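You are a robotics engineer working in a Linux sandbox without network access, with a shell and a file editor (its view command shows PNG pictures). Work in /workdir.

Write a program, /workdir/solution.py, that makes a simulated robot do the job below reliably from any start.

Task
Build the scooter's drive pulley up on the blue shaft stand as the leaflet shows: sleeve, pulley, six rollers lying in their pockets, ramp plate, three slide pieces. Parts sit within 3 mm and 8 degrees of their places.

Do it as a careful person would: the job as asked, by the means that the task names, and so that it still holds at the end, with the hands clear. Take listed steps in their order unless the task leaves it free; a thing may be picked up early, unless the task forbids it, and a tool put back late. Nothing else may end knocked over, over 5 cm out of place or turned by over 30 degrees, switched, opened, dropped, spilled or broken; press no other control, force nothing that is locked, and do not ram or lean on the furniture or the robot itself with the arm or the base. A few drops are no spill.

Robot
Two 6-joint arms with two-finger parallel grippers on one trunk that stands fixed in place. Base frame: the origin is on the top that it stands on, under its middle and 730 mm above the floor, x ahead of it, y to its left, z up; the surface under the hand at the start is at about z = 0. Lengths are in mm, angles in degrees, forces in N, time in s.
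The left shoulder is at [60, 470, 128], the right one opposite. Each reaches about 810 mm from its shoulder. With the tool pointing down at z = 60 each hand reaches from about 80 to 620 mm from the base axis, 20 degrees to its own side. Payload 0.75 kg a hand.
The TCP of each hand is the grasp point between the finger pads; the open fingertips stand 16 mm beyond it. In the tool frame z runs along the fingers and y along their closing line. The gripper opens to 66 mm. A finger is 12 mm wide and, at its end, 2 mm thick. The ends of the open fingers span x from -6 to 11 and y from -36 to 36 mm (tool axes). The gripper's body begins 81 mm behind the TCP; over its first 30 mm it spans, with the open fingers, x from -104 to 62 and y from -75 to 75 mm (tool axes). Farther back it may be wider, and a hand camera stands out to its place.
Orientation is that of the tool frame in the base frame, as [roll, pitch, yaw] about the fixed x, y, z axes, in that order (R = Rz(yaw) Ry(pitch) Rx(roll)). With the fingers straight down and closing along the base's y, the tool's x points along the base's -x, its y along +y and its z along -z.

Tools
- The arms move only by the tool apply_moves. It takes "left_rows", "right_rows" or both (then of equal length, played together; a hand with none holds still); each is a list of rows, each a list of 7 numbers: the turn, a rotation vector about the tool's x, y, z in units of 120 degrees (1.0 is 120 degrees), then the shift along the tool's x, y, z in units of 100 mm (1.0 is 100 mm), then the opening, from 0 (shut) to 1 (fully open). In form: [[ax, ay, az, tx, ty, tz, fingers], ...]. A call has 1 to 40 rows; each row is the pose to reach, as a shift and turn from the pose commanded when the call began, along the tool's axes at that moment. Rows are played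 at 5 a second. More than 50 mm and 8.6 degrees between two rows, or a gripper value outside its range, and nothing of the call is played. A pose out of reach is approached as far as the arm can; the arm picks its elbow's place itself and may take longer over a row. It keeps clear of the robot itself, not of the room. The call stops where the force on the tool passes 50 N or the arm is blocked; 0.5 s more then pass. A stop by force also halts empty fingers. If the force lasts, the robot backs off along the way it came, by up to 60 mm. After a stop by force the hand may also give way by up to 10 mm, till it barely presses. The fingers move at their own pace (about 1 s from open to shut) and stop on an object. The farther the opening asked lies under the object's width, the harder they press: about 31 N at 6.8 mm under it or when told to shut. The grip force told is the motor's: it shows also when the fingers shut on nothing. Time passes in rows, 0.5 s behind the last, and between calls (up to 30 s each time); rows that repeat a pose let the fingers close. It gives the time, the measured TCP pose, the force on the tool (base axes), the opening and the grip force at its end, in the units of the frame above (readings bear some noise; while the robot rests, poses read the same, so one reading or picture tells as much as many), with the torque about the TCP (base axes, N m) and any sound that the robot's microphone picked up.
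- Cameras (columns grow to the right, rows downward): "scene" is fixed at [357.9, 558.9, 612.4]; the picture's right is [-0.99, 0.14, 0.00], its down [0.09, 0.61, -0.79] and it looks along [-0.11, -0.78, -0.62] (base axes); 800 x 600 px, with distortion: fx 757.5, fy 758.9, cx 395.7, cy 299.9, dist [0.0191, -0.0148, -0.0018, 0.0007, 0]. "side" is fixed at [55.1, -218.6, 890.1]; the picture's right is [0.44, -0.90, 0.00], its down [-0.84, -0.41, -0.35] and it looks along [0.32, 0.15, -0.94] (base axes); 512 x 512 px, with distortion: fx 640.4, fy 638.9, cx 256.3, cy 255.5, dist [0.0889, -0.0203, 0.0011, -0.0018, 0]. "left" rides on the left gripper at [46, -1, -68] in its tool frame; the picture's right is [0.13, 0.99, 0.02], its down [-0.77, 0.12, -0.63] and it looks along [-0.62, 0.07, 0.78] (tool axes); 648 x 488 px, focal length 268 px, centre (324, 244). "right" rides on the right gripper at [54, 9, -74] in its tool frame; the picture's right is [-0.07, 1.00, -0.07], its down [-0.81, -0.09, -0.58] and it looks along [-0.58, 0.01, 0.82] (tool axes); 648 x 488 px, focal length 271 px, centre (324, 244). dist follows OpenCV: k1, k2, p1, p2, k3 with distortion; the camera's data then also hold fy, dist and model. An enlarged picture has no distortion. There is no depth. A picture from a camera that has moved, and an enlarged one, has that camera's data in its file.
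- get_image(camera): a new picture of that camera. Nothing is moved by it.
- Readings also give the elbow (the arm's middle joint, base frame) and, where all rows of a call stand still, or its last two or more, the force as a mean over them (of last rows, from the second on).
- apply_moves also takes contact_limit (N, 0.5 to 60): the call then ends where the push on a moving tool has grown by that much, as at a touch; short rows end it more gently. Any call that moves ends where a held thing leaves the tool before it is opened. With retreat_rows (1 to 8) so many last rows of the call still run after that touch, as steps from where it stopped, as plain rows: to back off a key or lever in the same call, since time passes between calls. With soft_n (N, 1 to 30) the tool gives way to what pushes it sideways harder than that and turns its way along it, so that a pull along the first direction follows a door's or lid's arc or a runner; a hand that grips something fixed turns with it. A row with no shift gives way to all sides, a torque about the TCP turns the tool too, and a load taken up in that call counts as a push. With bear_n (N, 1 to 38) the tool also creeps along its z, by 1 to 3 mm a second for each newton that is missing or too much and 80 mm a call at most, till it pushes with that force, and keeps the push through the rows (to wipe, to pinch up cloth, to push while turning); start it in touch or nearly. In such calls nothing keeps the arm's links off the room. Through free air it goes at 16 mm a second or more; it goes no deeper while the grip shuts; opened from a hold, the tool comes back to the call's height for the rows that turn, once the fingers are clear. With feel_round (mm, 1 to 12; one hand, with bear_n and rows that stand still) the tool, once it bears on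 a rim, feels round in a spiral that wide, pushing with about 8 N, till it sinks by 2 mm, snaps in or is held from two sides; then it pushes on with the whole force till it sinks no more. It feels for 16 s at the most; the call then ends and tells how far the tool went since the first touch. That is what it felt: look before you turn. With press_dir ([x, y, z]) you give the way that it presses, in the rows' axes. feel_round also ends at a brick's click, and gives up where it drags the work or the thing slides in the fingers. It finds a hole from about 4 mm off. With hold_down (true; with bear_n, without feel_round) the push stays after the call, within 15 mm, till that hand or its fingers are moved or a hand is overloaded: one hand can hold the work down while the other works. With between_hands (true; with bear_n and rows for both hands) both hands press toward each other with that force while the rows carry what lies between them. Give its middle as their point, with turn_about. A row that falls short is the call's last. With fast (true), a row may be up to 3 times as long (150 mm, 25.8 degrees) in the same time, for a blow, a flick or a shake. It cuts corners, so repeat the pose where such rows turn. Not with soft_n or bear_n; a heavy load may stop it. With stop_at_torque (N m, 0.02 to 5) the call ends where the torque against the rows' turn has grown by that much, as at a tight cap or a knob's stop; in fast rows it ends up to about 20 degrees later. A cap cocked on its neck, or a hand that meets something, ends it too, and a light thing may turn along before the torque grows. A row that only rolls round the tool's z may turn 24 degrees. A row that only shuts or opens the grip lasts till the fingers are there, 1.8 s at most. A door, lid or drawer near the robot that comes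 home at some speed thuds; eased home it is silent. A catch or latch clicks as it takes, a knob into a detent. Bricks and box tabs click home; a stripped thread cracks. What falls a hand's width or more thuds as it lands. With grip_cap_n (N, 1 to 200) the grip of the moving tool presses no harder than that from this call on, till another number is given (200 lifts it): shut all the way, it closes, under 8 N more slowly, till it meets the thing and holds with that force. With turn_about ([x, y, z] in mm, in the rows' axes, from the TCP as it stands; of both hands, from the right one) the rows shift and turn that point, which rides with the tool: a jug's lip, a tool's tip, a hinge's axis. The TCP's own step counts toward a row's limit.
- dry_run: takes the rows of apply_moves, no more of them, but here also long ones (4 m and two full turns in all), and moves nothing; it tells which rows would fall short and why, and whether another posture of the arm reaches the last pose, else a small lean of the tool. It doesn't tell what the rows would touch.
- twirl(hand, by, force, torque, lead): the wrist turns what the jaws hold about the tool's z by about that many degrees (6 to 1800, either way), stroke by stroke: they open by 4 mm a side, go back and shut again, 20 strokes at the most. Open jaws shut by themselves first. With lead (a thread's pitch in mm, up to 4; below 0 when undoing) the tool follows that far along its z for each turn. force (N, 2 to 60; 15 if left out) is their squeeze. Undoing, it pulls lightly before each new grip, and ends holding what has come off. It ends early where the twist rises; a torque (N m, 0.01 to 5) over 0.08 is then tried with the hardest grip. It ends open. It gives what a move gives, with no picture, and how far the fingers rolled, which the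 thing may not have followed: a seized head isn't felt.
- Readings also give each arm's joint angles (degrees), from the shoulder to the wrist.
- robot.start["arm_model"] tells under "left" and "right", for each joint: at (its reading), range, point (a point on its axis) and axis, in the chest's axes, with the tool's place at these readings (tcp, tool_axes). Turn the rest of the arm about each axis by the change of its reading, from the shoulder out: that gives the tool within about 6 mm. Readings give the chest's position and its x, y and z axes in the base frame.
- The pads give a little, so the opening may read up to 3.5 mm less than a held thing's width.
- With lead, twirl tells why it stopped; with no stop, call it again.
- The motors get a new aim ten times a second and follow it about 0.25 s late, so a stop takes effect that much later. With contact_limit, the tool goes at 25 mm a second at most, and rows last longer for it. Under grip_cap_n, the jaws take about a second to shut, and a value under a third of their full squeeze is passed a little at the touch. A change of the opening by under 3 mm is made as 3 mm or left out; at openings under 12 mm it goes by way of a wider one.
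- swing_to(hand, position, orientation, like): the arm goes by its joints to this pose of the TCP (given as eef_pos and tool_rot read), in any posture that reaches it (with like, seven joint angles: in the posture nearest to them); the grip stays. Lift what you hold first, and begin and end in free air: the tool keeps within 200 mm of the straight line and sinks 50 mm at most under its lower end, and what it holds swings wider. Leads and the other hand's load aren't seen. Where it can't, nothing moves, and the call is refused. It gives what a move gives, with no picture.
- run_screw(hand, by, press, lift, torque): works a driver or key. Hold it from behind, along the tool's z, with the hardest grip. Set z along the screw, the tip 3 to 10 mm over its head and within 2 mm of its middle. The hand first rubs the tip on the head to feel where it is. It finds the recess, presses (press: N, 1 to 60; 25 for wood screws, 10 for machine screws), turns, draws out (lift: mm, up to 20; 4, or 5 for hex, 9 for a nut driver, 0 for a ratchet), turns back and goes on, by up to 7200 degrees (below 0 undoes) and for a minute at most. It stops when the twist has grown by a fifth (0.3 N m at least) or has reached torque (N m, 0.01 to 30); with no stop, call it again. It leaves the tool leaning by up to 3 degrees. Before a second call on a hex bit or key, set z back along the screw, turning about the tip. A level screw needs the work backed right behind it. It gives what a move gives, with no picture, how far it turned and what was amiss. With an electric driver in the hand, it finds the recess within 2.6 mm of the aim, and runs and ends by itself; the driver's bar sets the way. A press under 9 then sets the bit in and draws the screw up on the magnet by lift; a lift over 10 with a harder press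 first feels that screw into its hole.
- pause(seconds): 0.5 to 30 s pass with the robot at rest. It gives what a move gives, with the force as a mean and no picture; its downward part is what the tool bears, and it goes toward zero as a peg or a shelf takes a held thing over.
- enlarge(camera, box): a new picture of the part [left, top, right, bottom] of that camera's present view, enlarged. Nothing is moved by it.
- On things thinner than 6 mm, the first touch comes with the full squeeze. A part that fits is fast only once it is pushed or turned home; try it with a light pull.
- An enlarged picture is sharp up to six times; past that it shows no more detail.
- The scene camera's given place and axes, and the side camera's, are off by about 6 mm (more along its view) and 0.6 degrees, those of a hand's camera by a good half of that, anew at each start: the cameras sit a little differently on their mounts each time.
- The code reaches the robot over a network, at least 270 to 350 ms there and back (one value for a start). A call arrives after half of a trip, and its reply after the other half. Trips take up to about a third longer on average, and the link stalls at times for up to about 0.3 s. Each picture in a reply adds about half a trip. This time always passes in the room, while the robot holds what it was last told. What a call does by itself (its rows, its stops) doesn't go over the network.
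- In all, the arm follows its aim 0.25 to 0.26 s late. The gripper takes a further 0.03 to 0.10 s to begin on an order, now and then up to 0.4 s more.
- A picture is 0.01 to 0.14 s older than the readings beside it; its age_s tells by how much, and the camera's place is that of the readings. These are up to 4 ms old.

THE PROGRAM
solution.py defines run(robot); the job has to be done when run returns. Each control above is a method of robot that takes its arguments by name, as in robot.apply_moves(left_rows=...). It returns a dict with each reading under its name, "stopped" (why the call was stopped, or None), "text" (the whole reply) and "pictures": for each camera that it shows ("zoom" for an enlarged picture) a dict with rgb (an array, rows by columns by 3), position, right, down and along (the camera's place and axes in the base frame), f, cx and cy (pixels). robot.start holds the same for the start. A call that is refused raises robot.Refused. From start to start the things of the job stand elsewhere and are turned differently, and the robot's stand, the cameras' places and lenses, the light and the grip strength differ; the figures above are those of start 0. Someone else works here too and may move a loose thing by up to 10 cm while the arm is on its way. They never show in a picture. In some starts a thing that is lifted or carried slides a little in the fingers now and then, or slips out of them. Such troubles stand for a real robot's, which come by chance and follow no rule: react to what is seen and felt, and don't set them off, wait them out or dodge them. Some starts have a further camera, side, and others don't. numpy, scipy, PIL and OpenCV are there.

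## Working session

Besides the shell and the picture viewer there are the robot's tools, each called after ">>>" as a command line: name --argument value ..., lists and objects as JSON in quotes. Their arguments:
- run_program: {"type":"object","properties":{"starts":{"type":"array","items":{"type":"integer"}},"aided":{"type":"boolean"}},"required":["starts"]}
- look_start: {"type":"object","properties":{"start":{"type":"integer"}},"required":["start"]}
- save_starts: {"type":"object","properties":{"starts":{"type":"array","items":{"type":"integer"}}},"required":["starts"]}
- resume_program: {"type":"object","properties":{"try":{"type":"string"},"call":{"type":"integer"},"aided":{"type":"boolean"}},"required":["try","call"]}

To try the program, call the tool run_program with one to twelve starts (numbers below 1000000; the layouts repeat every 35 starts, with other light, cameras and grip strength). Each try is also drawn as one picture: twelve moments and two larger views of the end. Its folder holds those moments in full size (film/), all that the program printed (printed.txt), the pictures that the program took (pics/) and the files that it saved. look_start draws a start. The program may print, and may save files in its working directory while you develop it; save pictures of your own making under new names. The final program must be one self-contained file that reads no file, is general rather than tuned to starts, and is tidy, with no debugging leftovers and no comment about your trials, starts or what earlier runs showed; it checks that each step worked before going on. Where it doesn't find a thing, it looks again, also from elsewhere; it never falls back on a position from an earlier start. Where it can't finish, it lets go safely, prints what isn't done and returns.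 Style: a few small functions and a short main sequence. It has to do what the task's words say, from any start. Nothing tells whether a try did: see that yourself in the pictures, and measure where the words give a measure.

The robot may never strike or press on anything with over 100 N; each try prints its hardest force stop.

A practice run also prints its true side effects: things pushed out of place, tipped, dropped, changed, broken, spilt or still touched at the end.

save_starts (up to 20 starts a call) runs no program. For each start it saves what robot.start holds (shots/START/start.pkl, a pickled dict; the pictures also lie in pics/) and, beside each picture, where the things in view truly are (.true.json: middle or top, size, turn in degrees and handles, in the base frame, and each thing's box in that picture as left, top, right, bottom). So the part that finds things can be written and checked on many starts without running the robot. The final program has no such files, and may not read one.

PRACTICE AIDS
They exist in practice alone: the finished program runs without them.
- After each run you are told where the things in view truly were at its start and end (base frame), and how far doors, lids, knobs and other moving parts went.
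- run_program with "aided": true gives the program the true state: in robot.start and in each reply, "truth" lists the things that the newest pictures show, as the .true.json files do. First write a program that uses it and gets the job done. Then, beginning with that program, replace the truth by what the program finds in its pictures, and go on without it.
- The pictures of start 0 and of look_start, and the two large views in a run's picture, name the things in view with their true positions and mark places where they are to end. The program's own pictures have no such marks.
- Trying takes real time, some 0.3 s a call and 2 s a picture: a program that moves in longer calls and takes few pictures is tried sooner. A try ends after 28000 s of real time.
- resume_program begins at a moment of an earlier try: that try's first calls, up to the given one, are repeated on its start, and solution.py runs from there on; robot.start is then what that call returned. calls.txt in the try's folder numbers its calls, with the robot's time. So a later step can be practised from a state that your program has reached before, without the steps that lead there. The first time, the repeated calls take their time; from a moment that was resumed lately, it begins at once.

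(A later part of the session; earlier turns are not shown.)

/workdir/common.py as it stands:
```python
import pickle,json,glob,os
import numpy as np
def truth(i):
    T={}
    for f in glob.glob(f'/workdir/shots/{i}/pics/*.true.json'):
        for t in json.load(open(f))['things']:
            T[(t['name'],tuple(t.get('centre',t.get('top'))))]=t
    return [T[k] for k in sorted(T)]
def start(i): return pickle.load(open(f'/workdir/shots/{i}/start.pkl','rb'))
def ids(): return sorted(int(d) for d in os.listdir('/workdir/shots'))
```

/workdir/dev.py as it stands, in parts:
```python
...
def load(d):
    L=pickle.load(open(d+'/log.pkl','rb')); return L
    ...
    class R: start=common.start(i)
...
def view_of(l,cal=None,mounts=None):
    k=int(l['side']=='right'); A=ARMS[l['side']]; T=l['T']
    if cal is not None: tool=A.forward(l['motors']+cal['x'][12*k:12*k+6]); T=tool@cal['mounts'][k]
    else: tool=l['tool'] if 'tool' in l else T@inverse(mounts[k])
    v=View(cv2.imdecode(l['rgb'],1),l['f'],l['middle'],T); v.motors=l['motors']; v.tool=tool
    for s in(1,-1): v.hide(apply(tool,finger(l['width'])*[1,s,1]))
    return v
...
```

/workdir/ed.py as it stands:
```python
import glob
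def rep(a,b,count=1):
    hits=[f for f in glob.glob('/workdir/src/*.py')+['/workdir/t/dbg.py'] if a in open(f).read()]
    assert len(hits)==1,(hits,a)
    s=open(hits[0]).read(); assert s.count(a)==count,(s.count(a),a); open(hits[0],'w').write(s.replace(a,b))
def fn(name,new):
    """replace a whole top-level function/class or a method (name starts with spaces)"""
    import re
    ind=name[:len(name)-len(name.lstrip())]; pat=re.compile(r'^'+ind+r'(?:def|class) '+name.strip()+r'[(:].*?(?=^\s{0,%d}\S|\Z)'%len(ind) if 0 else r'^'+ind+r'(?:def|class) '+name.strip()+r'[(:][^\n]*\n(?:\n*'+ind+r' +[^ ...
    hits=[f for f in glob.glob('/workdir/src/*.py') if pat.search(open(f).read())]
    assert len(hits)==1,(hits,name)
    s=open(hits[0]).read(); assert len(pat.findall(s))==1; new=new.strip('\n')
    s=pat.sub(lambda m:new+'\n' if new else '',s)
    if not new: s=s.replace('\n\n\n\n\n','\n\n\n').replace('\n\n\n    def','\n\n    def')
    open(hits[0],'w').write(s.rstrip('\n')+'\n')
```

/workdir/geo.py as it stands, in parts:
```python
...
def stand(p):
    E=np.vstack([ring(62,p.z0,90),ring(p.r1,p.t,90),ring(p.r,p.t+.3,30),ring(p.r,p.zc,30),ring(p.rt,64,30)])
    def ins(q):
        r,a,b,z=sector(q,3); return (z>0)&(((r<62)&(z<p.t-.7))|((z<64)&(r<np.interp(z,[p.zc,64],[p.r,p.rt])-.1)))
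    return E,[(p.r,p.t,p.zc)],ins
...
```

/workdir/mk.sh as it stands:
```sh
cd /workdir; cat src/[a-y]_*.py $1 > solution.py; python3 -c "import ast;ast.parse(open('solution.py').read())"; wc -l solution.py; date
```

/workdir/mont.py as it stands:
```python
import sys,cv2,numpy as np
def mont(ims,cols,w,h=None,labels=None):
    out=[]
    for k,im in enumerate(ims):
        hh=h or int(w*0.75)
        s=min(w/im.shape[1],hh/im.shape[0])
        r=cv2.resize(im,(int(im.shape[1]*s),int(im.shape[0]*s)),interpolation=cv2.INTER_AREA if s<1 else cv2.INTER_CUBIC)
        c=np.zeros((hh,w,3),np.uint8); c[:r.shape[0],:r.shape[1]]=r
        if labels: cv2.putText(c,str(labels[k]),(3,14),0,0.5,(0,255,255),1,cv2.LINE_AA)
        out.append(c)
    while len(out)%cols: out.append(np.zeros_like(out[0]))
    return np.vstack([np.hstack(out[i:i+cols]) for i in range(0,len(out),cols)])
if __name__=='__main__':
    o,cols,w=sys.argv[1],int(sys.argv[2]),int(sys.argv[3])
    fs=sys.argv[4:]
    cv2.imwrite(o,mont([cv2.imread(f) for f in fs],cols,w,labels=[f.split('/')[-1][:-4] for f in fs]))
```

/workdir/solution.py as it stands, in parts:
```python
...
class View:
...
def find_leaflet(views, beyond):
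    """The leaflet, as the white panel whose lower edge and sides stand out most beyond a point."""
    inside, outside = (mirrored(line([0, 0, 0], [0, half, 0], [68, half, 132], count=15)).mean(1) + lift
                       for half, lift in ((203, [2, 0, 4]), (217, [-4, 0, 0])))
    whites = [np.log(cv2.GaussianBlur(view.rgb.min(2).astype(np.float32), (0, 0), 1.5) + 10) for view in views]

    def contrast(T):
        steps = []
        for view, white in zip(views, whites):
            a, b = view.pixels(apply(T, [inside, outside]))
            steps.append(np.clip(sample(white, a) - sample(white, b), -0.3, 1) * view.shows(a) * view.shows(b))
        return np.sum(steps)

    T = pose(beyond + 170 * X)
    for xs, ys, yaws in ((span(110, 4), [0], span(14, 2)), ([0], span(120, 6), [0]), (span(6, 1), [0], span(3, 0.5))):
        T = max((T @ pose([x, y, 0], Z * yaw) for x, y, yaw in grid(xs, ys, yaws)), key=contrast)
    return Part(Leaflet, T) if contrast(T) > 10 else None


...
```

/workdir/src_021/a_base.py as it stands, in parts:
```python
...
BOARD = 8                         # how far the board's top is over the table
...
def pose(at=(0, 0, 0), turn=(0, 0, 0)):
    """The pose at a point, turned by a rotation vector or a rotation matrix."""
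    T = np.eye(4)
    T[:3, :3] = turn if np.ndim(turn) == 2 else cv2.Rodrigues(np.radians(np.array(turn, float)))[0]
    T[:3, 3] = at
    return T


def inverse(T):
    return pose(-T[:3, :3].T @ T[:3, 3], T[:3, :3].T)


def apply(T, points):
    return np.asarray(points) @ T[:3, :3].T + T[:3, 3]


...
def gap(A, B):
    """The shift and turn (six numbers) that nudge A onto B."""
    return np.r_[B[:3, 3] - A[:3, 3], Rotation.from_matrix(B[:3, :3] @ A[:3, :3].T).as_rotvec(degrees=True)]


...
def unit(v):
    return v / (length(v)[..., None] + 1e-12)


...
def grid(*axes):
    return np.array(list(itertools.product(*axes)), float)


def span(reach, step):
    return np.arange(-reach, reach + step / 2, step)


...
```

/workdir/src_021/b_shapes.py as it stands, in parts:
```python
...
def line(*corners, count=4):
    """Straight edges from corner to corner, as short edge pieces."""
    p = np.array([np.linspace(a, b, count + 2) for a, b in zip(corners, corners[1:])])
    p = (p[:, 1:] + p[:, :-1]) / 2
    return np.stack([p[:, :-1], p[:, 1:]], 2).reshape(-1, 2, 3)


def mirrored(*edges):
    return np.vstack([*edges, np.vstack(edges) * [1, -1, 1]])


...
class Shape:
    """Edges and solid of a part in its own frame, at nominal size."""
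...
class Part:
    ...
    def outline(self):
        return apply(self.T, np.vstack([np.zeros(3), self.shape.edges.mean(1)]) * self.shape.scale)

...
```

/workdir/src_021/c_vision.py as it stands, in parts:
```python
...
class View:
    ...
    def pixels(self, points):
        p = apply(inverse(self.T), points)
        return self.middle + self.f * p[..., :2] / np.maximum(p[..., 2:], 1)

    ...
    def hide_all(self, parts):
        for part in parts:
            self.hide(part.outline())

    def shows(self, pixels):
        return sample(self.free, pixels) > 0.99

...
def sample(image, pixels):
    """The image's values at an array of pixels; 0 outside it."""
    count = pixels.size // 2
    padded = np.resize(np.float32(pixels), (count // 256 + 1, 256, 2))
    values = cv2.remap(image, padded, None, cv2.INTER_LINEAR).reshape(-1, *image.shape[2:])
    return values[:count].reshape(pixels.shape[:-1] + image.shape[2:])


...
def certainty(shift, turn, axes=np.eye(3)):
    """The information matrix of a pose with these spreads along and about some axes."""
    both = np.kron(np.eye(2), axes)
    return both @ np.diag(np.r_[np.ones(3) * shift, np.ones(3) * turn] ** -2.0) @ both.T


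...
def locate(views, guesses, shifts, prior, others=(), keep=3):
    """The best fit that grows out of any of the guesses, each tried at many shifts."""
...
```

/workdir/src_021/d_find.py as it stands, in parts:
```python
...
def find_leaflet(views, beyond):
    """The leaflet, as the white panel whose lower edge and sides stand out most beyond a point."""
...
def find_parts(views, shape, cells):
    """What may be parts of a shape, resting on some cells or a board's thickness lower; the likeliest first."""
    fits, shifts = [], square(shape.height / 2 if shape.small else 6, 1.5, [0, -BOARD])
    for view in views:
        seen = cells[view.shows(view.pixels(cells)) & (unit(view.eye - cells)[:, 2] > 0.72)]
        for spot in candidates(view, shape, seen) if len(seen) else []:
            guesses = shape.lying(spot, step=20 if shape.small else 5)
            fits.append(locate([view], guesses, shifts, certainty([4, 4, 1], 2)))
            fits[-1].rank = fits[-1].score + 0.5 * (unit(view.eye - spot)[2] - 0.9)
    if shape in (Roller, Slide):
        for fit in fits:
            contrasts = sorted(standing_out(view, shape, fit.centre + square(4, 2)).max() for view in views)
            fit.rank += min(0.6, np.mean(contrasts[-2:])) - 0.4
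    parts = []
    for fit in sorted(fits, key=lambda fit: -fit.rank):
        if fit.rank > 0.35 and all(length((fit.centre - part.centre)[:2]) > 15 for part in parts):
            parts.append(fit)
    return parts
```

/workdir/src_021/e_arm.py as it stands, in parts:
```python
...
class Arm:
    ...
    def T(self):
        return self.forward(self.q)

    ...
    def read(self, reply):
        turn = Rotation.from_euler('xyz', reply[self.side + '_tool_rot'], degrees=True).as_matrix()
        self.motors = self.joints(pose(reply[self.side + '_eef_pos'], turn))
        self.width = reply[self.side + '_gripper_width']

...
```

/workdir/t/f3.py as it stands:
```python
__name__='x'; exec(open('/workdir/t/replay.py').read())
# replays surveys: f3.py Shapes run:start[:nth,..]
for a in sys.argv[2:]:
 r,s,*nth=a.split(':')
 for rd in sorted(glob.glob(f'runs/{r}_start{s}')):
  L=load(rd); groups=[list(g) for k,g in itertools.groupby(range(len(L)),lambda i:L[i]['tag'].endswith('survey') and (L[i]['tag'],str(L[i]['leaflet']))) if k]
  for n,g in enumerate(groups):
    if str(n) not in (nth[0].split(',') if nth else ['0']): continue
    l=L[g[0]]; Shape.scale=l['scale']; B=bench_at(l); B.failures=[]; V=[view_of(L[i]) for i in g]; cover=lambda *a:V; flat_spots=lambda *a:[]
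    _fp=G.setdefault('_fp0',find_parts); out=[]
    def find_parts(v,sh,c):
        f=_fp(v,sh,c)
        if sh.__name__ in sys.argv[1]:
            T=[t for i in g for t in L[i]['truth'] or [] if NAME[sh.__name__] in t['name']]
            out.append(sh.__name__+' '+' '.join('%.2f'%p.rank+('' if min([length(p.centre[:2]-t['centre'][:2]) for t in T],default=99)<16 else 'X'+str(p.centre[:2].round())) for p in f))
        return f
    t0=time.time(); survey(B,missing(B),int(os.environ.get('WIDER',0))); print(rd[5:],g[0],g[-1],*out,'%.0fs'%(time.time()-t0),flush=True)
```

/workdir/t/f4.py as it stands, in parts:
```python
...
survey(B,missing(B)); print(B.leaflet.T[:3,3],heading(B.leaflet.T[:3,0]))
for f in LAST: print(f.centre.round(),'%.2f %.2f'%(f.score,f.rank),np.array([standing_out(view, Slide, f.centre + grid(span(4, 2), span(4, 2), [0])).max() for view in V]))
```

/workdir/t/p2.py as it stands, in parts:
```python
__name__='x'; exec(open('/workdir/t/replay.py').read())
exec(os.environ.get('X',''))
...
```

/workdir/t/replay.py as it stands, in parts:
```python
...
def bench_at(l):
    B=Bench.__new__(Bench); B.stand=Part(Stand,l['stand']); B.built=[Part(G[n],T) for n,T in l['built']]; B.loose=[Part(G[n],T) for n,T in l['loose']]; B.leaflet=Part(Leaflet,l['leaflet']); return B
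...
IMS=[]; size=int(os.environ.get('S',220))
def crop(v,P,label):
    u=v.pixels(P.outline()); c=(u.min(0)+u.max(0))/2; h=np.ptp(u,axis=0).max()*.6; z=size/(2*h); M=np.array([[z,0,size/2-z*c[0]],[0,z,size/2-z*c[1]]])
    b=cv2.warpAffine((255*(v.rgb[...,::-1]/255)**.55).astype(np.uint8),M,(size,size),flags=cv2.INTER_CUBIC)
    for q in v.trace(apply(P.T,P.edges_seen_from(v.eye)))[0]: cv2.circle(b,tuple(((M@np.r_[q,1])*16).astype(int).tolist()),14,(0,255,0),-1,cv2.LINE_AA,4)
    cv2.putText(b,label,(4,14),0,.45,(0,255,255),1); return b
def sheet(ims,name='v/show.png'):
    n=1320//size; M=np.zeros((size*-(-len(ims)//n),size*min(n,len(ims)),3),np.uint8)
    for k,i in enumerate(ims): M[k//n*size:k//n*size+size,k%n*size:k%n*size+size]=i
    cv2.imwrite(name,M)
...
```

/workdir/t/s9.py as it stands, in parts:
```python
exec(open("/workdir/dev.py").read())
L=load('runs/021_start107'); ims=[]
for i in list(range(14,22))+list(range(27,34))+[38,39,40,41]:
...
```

```bash
cd /workdir && cat > t/l2.py <<'E'
# collects the views used for the leaflet
exec(open("/workdir/dev.py").read())
S=[]
for d in sorted(sum([glob.glob(f'/workdir/runs/{r}_start*') for r in ('017','018','019','020','021')],[])):
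    L=load(d); T=[t for x in L for t in x['truth'] or [] if 'leaflet' in t['name']][0]
    true=pose(np.r_[T['centre'][:2],T['foot_top_z'][0]],Z*(T['yaw']+90))@pose(X*-96.5)
    groups=[list(g) for k,g in itertools.groupby(range(len(L)),lambda i:L[i]['tag'].endswith('survey') and (L[i]['tag'],str(L[i]['leaflet']))) if k]
    first=next(i for i,l in enumerate(L) if l['stand'] is not None)
    for g in [list(range(first))]+groups[:3]:
        S.append((d[14:]+':%d'%g[0],true,L[max(first,g[0])]['stand'][:3,3]-BOARD*Z,[{k:v for k,v in L[i].items() if k not in('truth','fits')} for i in g]))
pickle.dump(S,open('v/leaf.pkl','wb')); print(len(S))
E
python3 t/l2.py; cat > t/l3.py <<'E'
exec(open("/workdir/dev.py").read())
S=pickle.load(open('v/leaf.pkl','rb'))
inside, outside = (mirrored(line([0, 0, 0], [0, half, 0], [68, half, 132], count=15)).mean(1) + lift for half, lift in ((203, [2, 0, 4]), (217, [-4, 0, 0])))
low=inside[:,2]<5
for name,true,beyond,ls in S:
    if name.split('start')[1] not in sys.argv[1:]: continue
    views=[view_of(l) for l in ls]; whites = [np.log(cv2.GaussianBlur(view.rgb.min(2).astype(np.float32), (0, 0), 1.5) + 10) for view in views]
    def con(T):
        s=[];n=[]
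        for view, white in zip(views, whites):
            a, b = view.pixels(apply(T, [inside, outside])); n.append(view.shows(a) * view.shows(b)); s.append(np.clip(sample(white, a) - sample(white, b), -0.3, 1) * n[-1])
        s=np.array(s);n=np.array(n); return 'low %.0f/%d side %.0f/%d'%(s[:,low].sum(),n[:,low].sum(),s[:,~low].sum(),n[:,~low].sum())
    f=find_leaflet(views,beyond); print(name,'found',gap(np.eye(4),inverse(true)@f.T)[[0,1,5]],con(f.T),'| true',*[con(true@pose(X*x)) for x in(-6,0,6)])
E
python3 t/l3.py 42:13 107:13 107:27 117:13 116:13 116:0 40:0 105:13
```

```text
135
020_start40:0 found [38.57 -0.03 12.  ] low 8/44 side 39/45 | true low 5/44 side 23/46 low 20/43 side 20/44 low 15/44 side 15/43
020_start42:13 found [-172.69   21.38  -11.5 ] low 13/133 side 25/77 | true low -1/34 side 15/17 low 6/31 side 14/15 low 27/30 side 13/13
021_start105:13 found [-1.62  1.58  0.  ] low 84/89 side 42/42 | true low 38/90 side 40/40 low 77/87 side 38/38 low 3/77 side 34/36
021_start107:13 found [-159.39  -21.36   -1.5 ] low 16/145 side 20/82 | true low 21/34 side 16/20 low 17/29 side 17/17 low 1/25 side 14/14
021_start107:27 found [-155.76  -21.71   -4.  ] low 18/115 side 12/45 | true low 29/29 side 12/12 low 9/30 side 12/12 low 0/31 side 10/10
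021_start116:0 found [-21.06  -1.4  -16.  ] low 9/49 side 19/41 | true low 23/46 side -2/22 low 3/46 side -2/21 low 4/45 side -2/21
021_start116:13 found [-14.82  25.77  -9.5 ] low 6/36 side 19/23 | true low 17/29 side 17/21 low -1/25 side 16/19 low -0/22 side 8/18
021_start117:13 found [-177.06   88.22   -7.  ] low 16/120 side 22/84 | true low -3/36 side 10/22 low 10/32 side 10/20 low 16/29 side 6/18
```

```bash
cd /workdir && cat > t/l4.py <<'E'
exec(open("/workdir/dev.py").read())
S=pickle.load(open('v/leaf.pkl','rb'))
inside, outside = (mirrored(line([0, 0, 0], [0, half, 0], [68, half, 132], count=15)).mean(1) + lift for half, lift in ((203, [2, 0, 4]), (217, [-4, 0, 0])))
A=((span(110, 4), [0], span(14, 2)), ([0], span(120, 6), [0]), (span(6, 1), [0], span(3, 0.5)))
B2=((span(110, 4), [0], span(14, 2)), ([0], span(120, 6), [0]), (span(24, 4), span(24,12), span(12, 2)), (span(4, 1), span(6,6), span(2, 0.5)))
V={'0':(0,A),'.2':(.2,A),'.2B':(.2,B2),'.3':(.3,A)}
names=sys.argv[1:]; R={k:[] for k in names}
for name,true,beyond,ls in S:
    views=[view_of(l) for l in ls]; whites = [np.log(cv2.GaussianBlur(view.rgb.min(2).astype(np.float32), (0, 0), 1.5) + 10) for view in views]
    for k in names:
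        bias,st=V[k]
        def con(T):
            s=0
            for view, white in zip(views, whites):
                a, b = view.pixels(apply(T, [inside, outside])); s+=((np.clip(sample(white, a) - sample(white, b), -0.3, 1)-bias) * view.shows(a) * view.shows(b)).sum()
            return s
        T = pose(beyond + 170 * X)
        for xs, ys, yaws in st: T = max((T @ pose([x, y, 0], Z * yaw) for x, y, yaw in grid(xs, ys, yaws)), key=con)
        g=gap(np.eye(4),inverse(true)@T)[[0,1,5]]; R[k].append((name,abs(g[0])+abs(g[2])*3.6,con(T),g))
for k in names:
    for first in (True,False):
        r=[x for x in R[k] if x[0].endswith(':0')==first]; e=np.array([x[1] for x in r]); print(k,'first' if first else 'survey',len(r),np.percentile(e,[50,90,100]),'min con',np.sort([x[2] for x in r])[:5],[(x[0][1:3]+x[0][9:],x[3].round().tolist(),round(x[2])) for x in r if x[1]>(50 if first else 20)])
E
(timeout 560 python3 t/l4.py .2 .3 & timeout 560 python3 t/l4.py .2B; wait)
```

```text
.2B first 48 [ 13.05  30.7  113.12] min con [ 9.7  15.35 15.55 18.71 19.69] [('1711:0', [57.0, 10.0, -16.0], 16)]
.2B survey 87 [ 5.4  10.07 14.03] min con [20.47 24.93 25.36 28.46 28.83] []
.2 first 48 [ 13.94  36.01 137.17] min con [ 9.7  12.87 13.92 14.73 15.91] [('1711:0', [69.0, 19.0, -19.0], 16), ('1716:0', [28.0, 1.0, 12.0], 15), ('2040:0', [32.0, -1.0, 10.0], 31)]
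.2 survey 87 [ 5.72 10.32 32.89] min con [12.86 18.75 24.93 25.36 27.49] [('21116:13', [-6.0, 25.0, -7.0], 13)]
.3 first 48 [ 13.13  33.9  137.17] min con [ 5.09  5.2   5.22  8.51 10.95] [('1711:0', [69.0, 19.0, -19.0], 9), ('1716:0', [49.0, 8.0, 17.0], 5), ('2040:0', [41.0, -0.0, 12.0], 21)]
.3 survey 87 [ 5.72 10.32 32.89] min con [ 7.96 15.05 20.63 21.55 23.33] [('21116:13', [-6.0, 25.0, -7.0], 8)]
```

```bash
cd /workdir && python3 - <<'E'
from ed import *
rep('''            steps.append(np.clip(sample(white, a) - sample(white, b), -0.3, 1) * view.shows(a) * view.shows(b))''',
'''            steps.append(np.clip(sample(white, a) - sample(white, b) - 0.2, -0.5, 0.8) * view.shows(a) * view.shows(b))''')
rep('''    for xs, ys, yaws in ((span(110, 4), [0], span(14, 2)), ([0], span(120, 6), [0]), (span(6, 1), [0], span(3, 0.5))):
''','''    for xs, ys, yaws in ((span(110, 4), [0], span(14, 2)), ([0], span(120, 6), [0]),
                         (span(24, 4), span(24, 12), span(12, 2)), (span(4, 1), span(6, 6), span(2, 0.5))):
''')
rep('if contrast(T) > 10 else None','if contrast(T) > 7 else None')
E
awk 'length>120{print FILENAME":"FNR": "length}' src/*.py
(timeout 500 python3 t/f3.py Sleeve,Plate,Slide 021:107:0,1 & timeout 500 python3 t/f3.py Sleeve,Plate,Slide 021:117 020:42; wait); sh mk.sh; cp -r src src_022; grep -c -E 'pickle|open\(|trace\.txt' solution.py
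```

```text
021_start117 13 21 Plate 0.77 Sleeve 0.83 0.64X[237. -89.] 0.47X[492. 234.] 0.46X[367. -55.] 0.44X[203. -98.] 0.42X[441. -82.] 0.41X[ 234. -112.] 0.41X[324. 170.] 0.39X[ 214. -180.] 0.39X[ 341. -219.] 0.37X[283. -45.] 0.36X[220. 306.] 0.36X[375. 302.] Slide 1.01 0.92 0.89 118s
021_start107 13 21 Plate 0.86 Sleeve 0.82X[493.  25.] 0.79X[487. 126.] 0.73 0.54X[ 228. -161.] 0.51X[ 314. -149.] 0.49X[251. -42.] 0.49X[ 503. -143.] 0.48X[352. 253.] 0.48X[366. -80.] 0.48X[ 418. -178.] 0.47X[ 325. -185.] 0.47X[223. -55.] 0.46X[ 385. -180.] 0.45X[ 249. -187.] 0.44X[ 367. -184.] 0.44X[185.  26.] 0.44X[183.  55.] 0.42X[276. 229.] Slide 1.00 0.98 0.75 0.66X[412. 269.] 130s
021_start107 27 33 Plate 0.75 Sleeve 0.67 0.61X[ 228. -163.] 0.59X[ 283. -188.] 0.58X[ 341. -184.] 0.58X[ 320. -152.] 0.50X[411. 325.] 0.46X[ 253. -188.] 0.46X[248. -43.] 0.45X[223. -55.] 0.43X[210. 154.] 0.42X[249. -27.] 0.41X[ 439. -179.] 0.41X[ 341. -138.] 0.39X[ 357. -184.] 0.38X[275. 218.] 0.38X[ 366. -149.] 0.37X[352. 251.] 0.35X[179. 171.] Slide 0.93 0.93 0.64 102s
020_start42 13 21 Plate 0.86 Sleeve 0.73 0.57X[237. -69.] 0.53X[392. 256.] 0.51X[466. 205.] 0.51X[266. -74.] 0.48X[332. 168.] 0.44X[202.  11.] 0.44X[ 477. -179.] 0.43X[268. -58.] 0.42X[499. 239.] 0.42X[430. 293.] 0.42X[203. -16.] 0.39X[ 453. -207.] 0.38X[ 385. -208.] 0.37X[ 341. -209.] 0.37X[321. -54.] Slide 0.94 0.87 0.83 126s
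1504 solution.py
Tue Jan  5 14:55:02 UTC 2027
0
```

```bash
cd /workdir && cat > t/s10.py <<'E'
__name__='x'; exec(open('/workdir/t/replay.py').read())
L=load('runs/021_start107'); l=L[13]; Shape.scale=l['scale']; B=bench_at(l); B.failures=[]; V=[view_of(L[i]) for i in range(13,22)]
foot=B.stand.T[:3,3]; leaf=find_leaflet(V,foot-BOARD*Z)
cells=grid(np.arange(380,550,2),foot[1]+span(280,2),foot[2:]); cells=cells[apply(inverse(leaf.T),cells)[:,0]<0]
for k,v in enumerate(V):
    v.hide_all([leaf])
    for p in find_parts([v],Sleeve,cells):
        if p.rank>.55:
            sh=v.shows(v.pixels(p.outline())).mean(); print(k,p.centre,p.rank,sh); IMS.append(crop(v,p,'%.2f %.2f'%(p.rank,sh)))
sheet(IMS)
E
python3 t/s10.py
```

```text
1 [362.63  48.27  17.11] 0.5794083340630622 0.5022222222222222
1 [440.03 -69.71  14.72] 0.5622037533290847 1.0
5 [410.31 268.62  14.68] 0.6805315434472285 1.0
6 [486.69 126.03   8.59] 0.7937921025811464 0.49777777777777776
6 [409.32 269.65  14.69] 0.7341777230625106 1.0
8 [492.55  24.51   8.58] 0.8150876486896673 0.49777777777777776
8 [362.33  47.    16.98] 0.6850118389208208 0.49777777777777776
```

View /workdir/v/show.png

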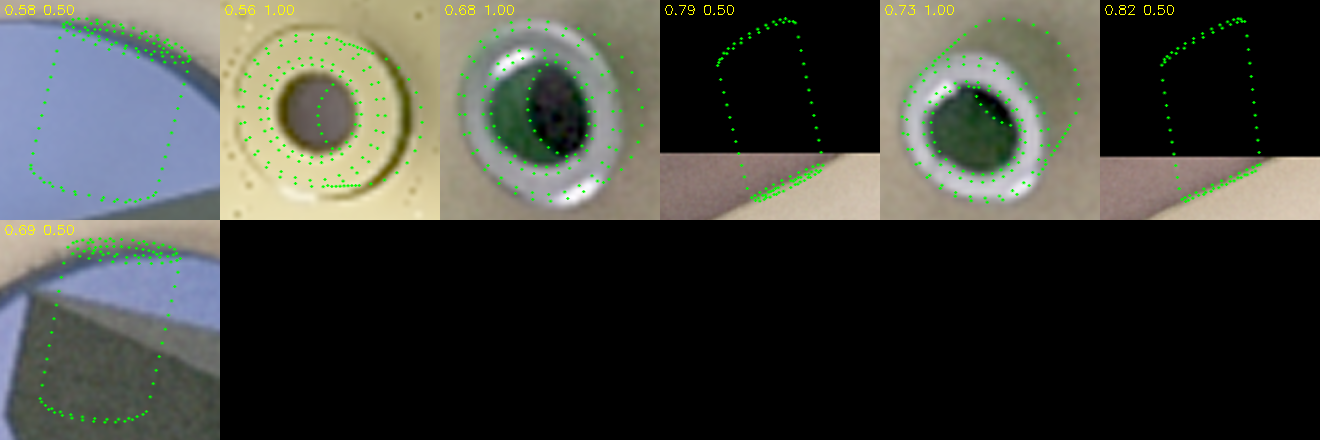

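```bash
cd /workdir && python3 - <<'E'
from ed import *
rep('''            fits.append(locate([view], guesses, shifts, certainty([4, 4, 1], 2)))
            fits[-1].rank = fits[-1].score + 0.5 * (unit(view.eye - spot)[2] - 0.9)
''','''            fit = locate([view], guesses, shifts, certainty([4, 4, 1], 2))
            unseen = 1 - view.shows(view.pixels(fit.outline())).mean()
            fit.rank = fit.score + 0.5 * (unit(view.eye - spot)[2] - 0.9) - unseen ** 2
            fits.append(fit)
''')
E
sed -i "s/for p in f))\$/for p in f[:{'Roller':7,'Slide':4}.get(sh.__name__,2)]))/" t/f3.py
export OMP_NUM_THREADS=1 OPENBLAS_NUM_THREADS=1
(timeout 570 python3 t/f3.py Pulley,Sleeve,Plate,Roller,Slide 021:107 020:27 019:22 019:14 021:121 & timeout 570 python3 t/f3.py Pulley,Sleeve,Plate,Roller,Slide 019:24 019:26 020:40 021:113 021:108; wait)
```

```text
021_start107 13 21 Pulley 0.79 Plate 0.86 Roller 1.00 0.93 0.91 0.91 0.90 0.83 Sleeve 0.73 0.56X[493.  25.] Slide 1.00 0.98 0.75 134s
019_start24 13 21 Pulley 0.79 Plate 0.82 Roller 1.02 0.94 0.92 0.91 0.86 0.83 Sleeve 0.74 0.52X[471. 220.] Slide 0.91 0.78 0.74 146s
020_start27 13 21 Pulley 0.83 Plate 0.66 Roller 0.98 0.98 0.97 0.95 0.92 0.88 Sleeve 0.80 0.54X[464. 136.] Slide 1.07 0.62 0.55 128s
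019_start26 13 19 Pulley 0.82 Plate 0.94 Roller 1.06 1.00 0.99 0.98 0.96 0.93 Sleeve 0.72 0.55X[458. -10.] Slide 0.98 0.97 0.79 124s
019_start22 13 20 Pulley 0.91 Plate 0.87 Roller 1.06 1.00 0.98 0.95 0.94 0.91 Sleeve 0.95 0.53X[496. 159.] Slide 1.02 1.01 0.64 0.52X[447. -81.] 116s
020_start40 13 20 Pulley 0.80 Plate 0.78 Roller 1.04 0.99 0.95 0.94 0.90 0.89 Sleeve 0.83 0.50X[501. 125.] Slide 0.96 0.91 0.86 121s
019_start14 13 18 Pulley 0.79 Plate 0.70 Roller 0.93 0.90 0.89 0.88 0.88 0.87 Sleeve 0.72 0.51X[342. 202.] Slide 1.01 0.95 0.86 0.36X[127. 374.] 92s
021_start113 13 20 Pulley 0.84 Plate 0.89 Roller 1.05 0.93 0.93 0.91 0.90 0.86 Sleeve 0.78 0.64X[477. 171.] Slide 1.00 0.90 0.79 148s
```

```bash
cd /workdir && sh mk.sh && rm -rf src_022 && cp -r src src_022 && md5sum solution.py && awk 'length>120' solution.py | wc -l && python3 -c "import solution; print(solution.run)"
```

```text
1506 solution.py
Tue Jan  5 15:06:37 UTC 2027
97b80b27a58640e6005145b1f701574a  solution.py
0
<function run at 0x7f8cf5813d80>
```

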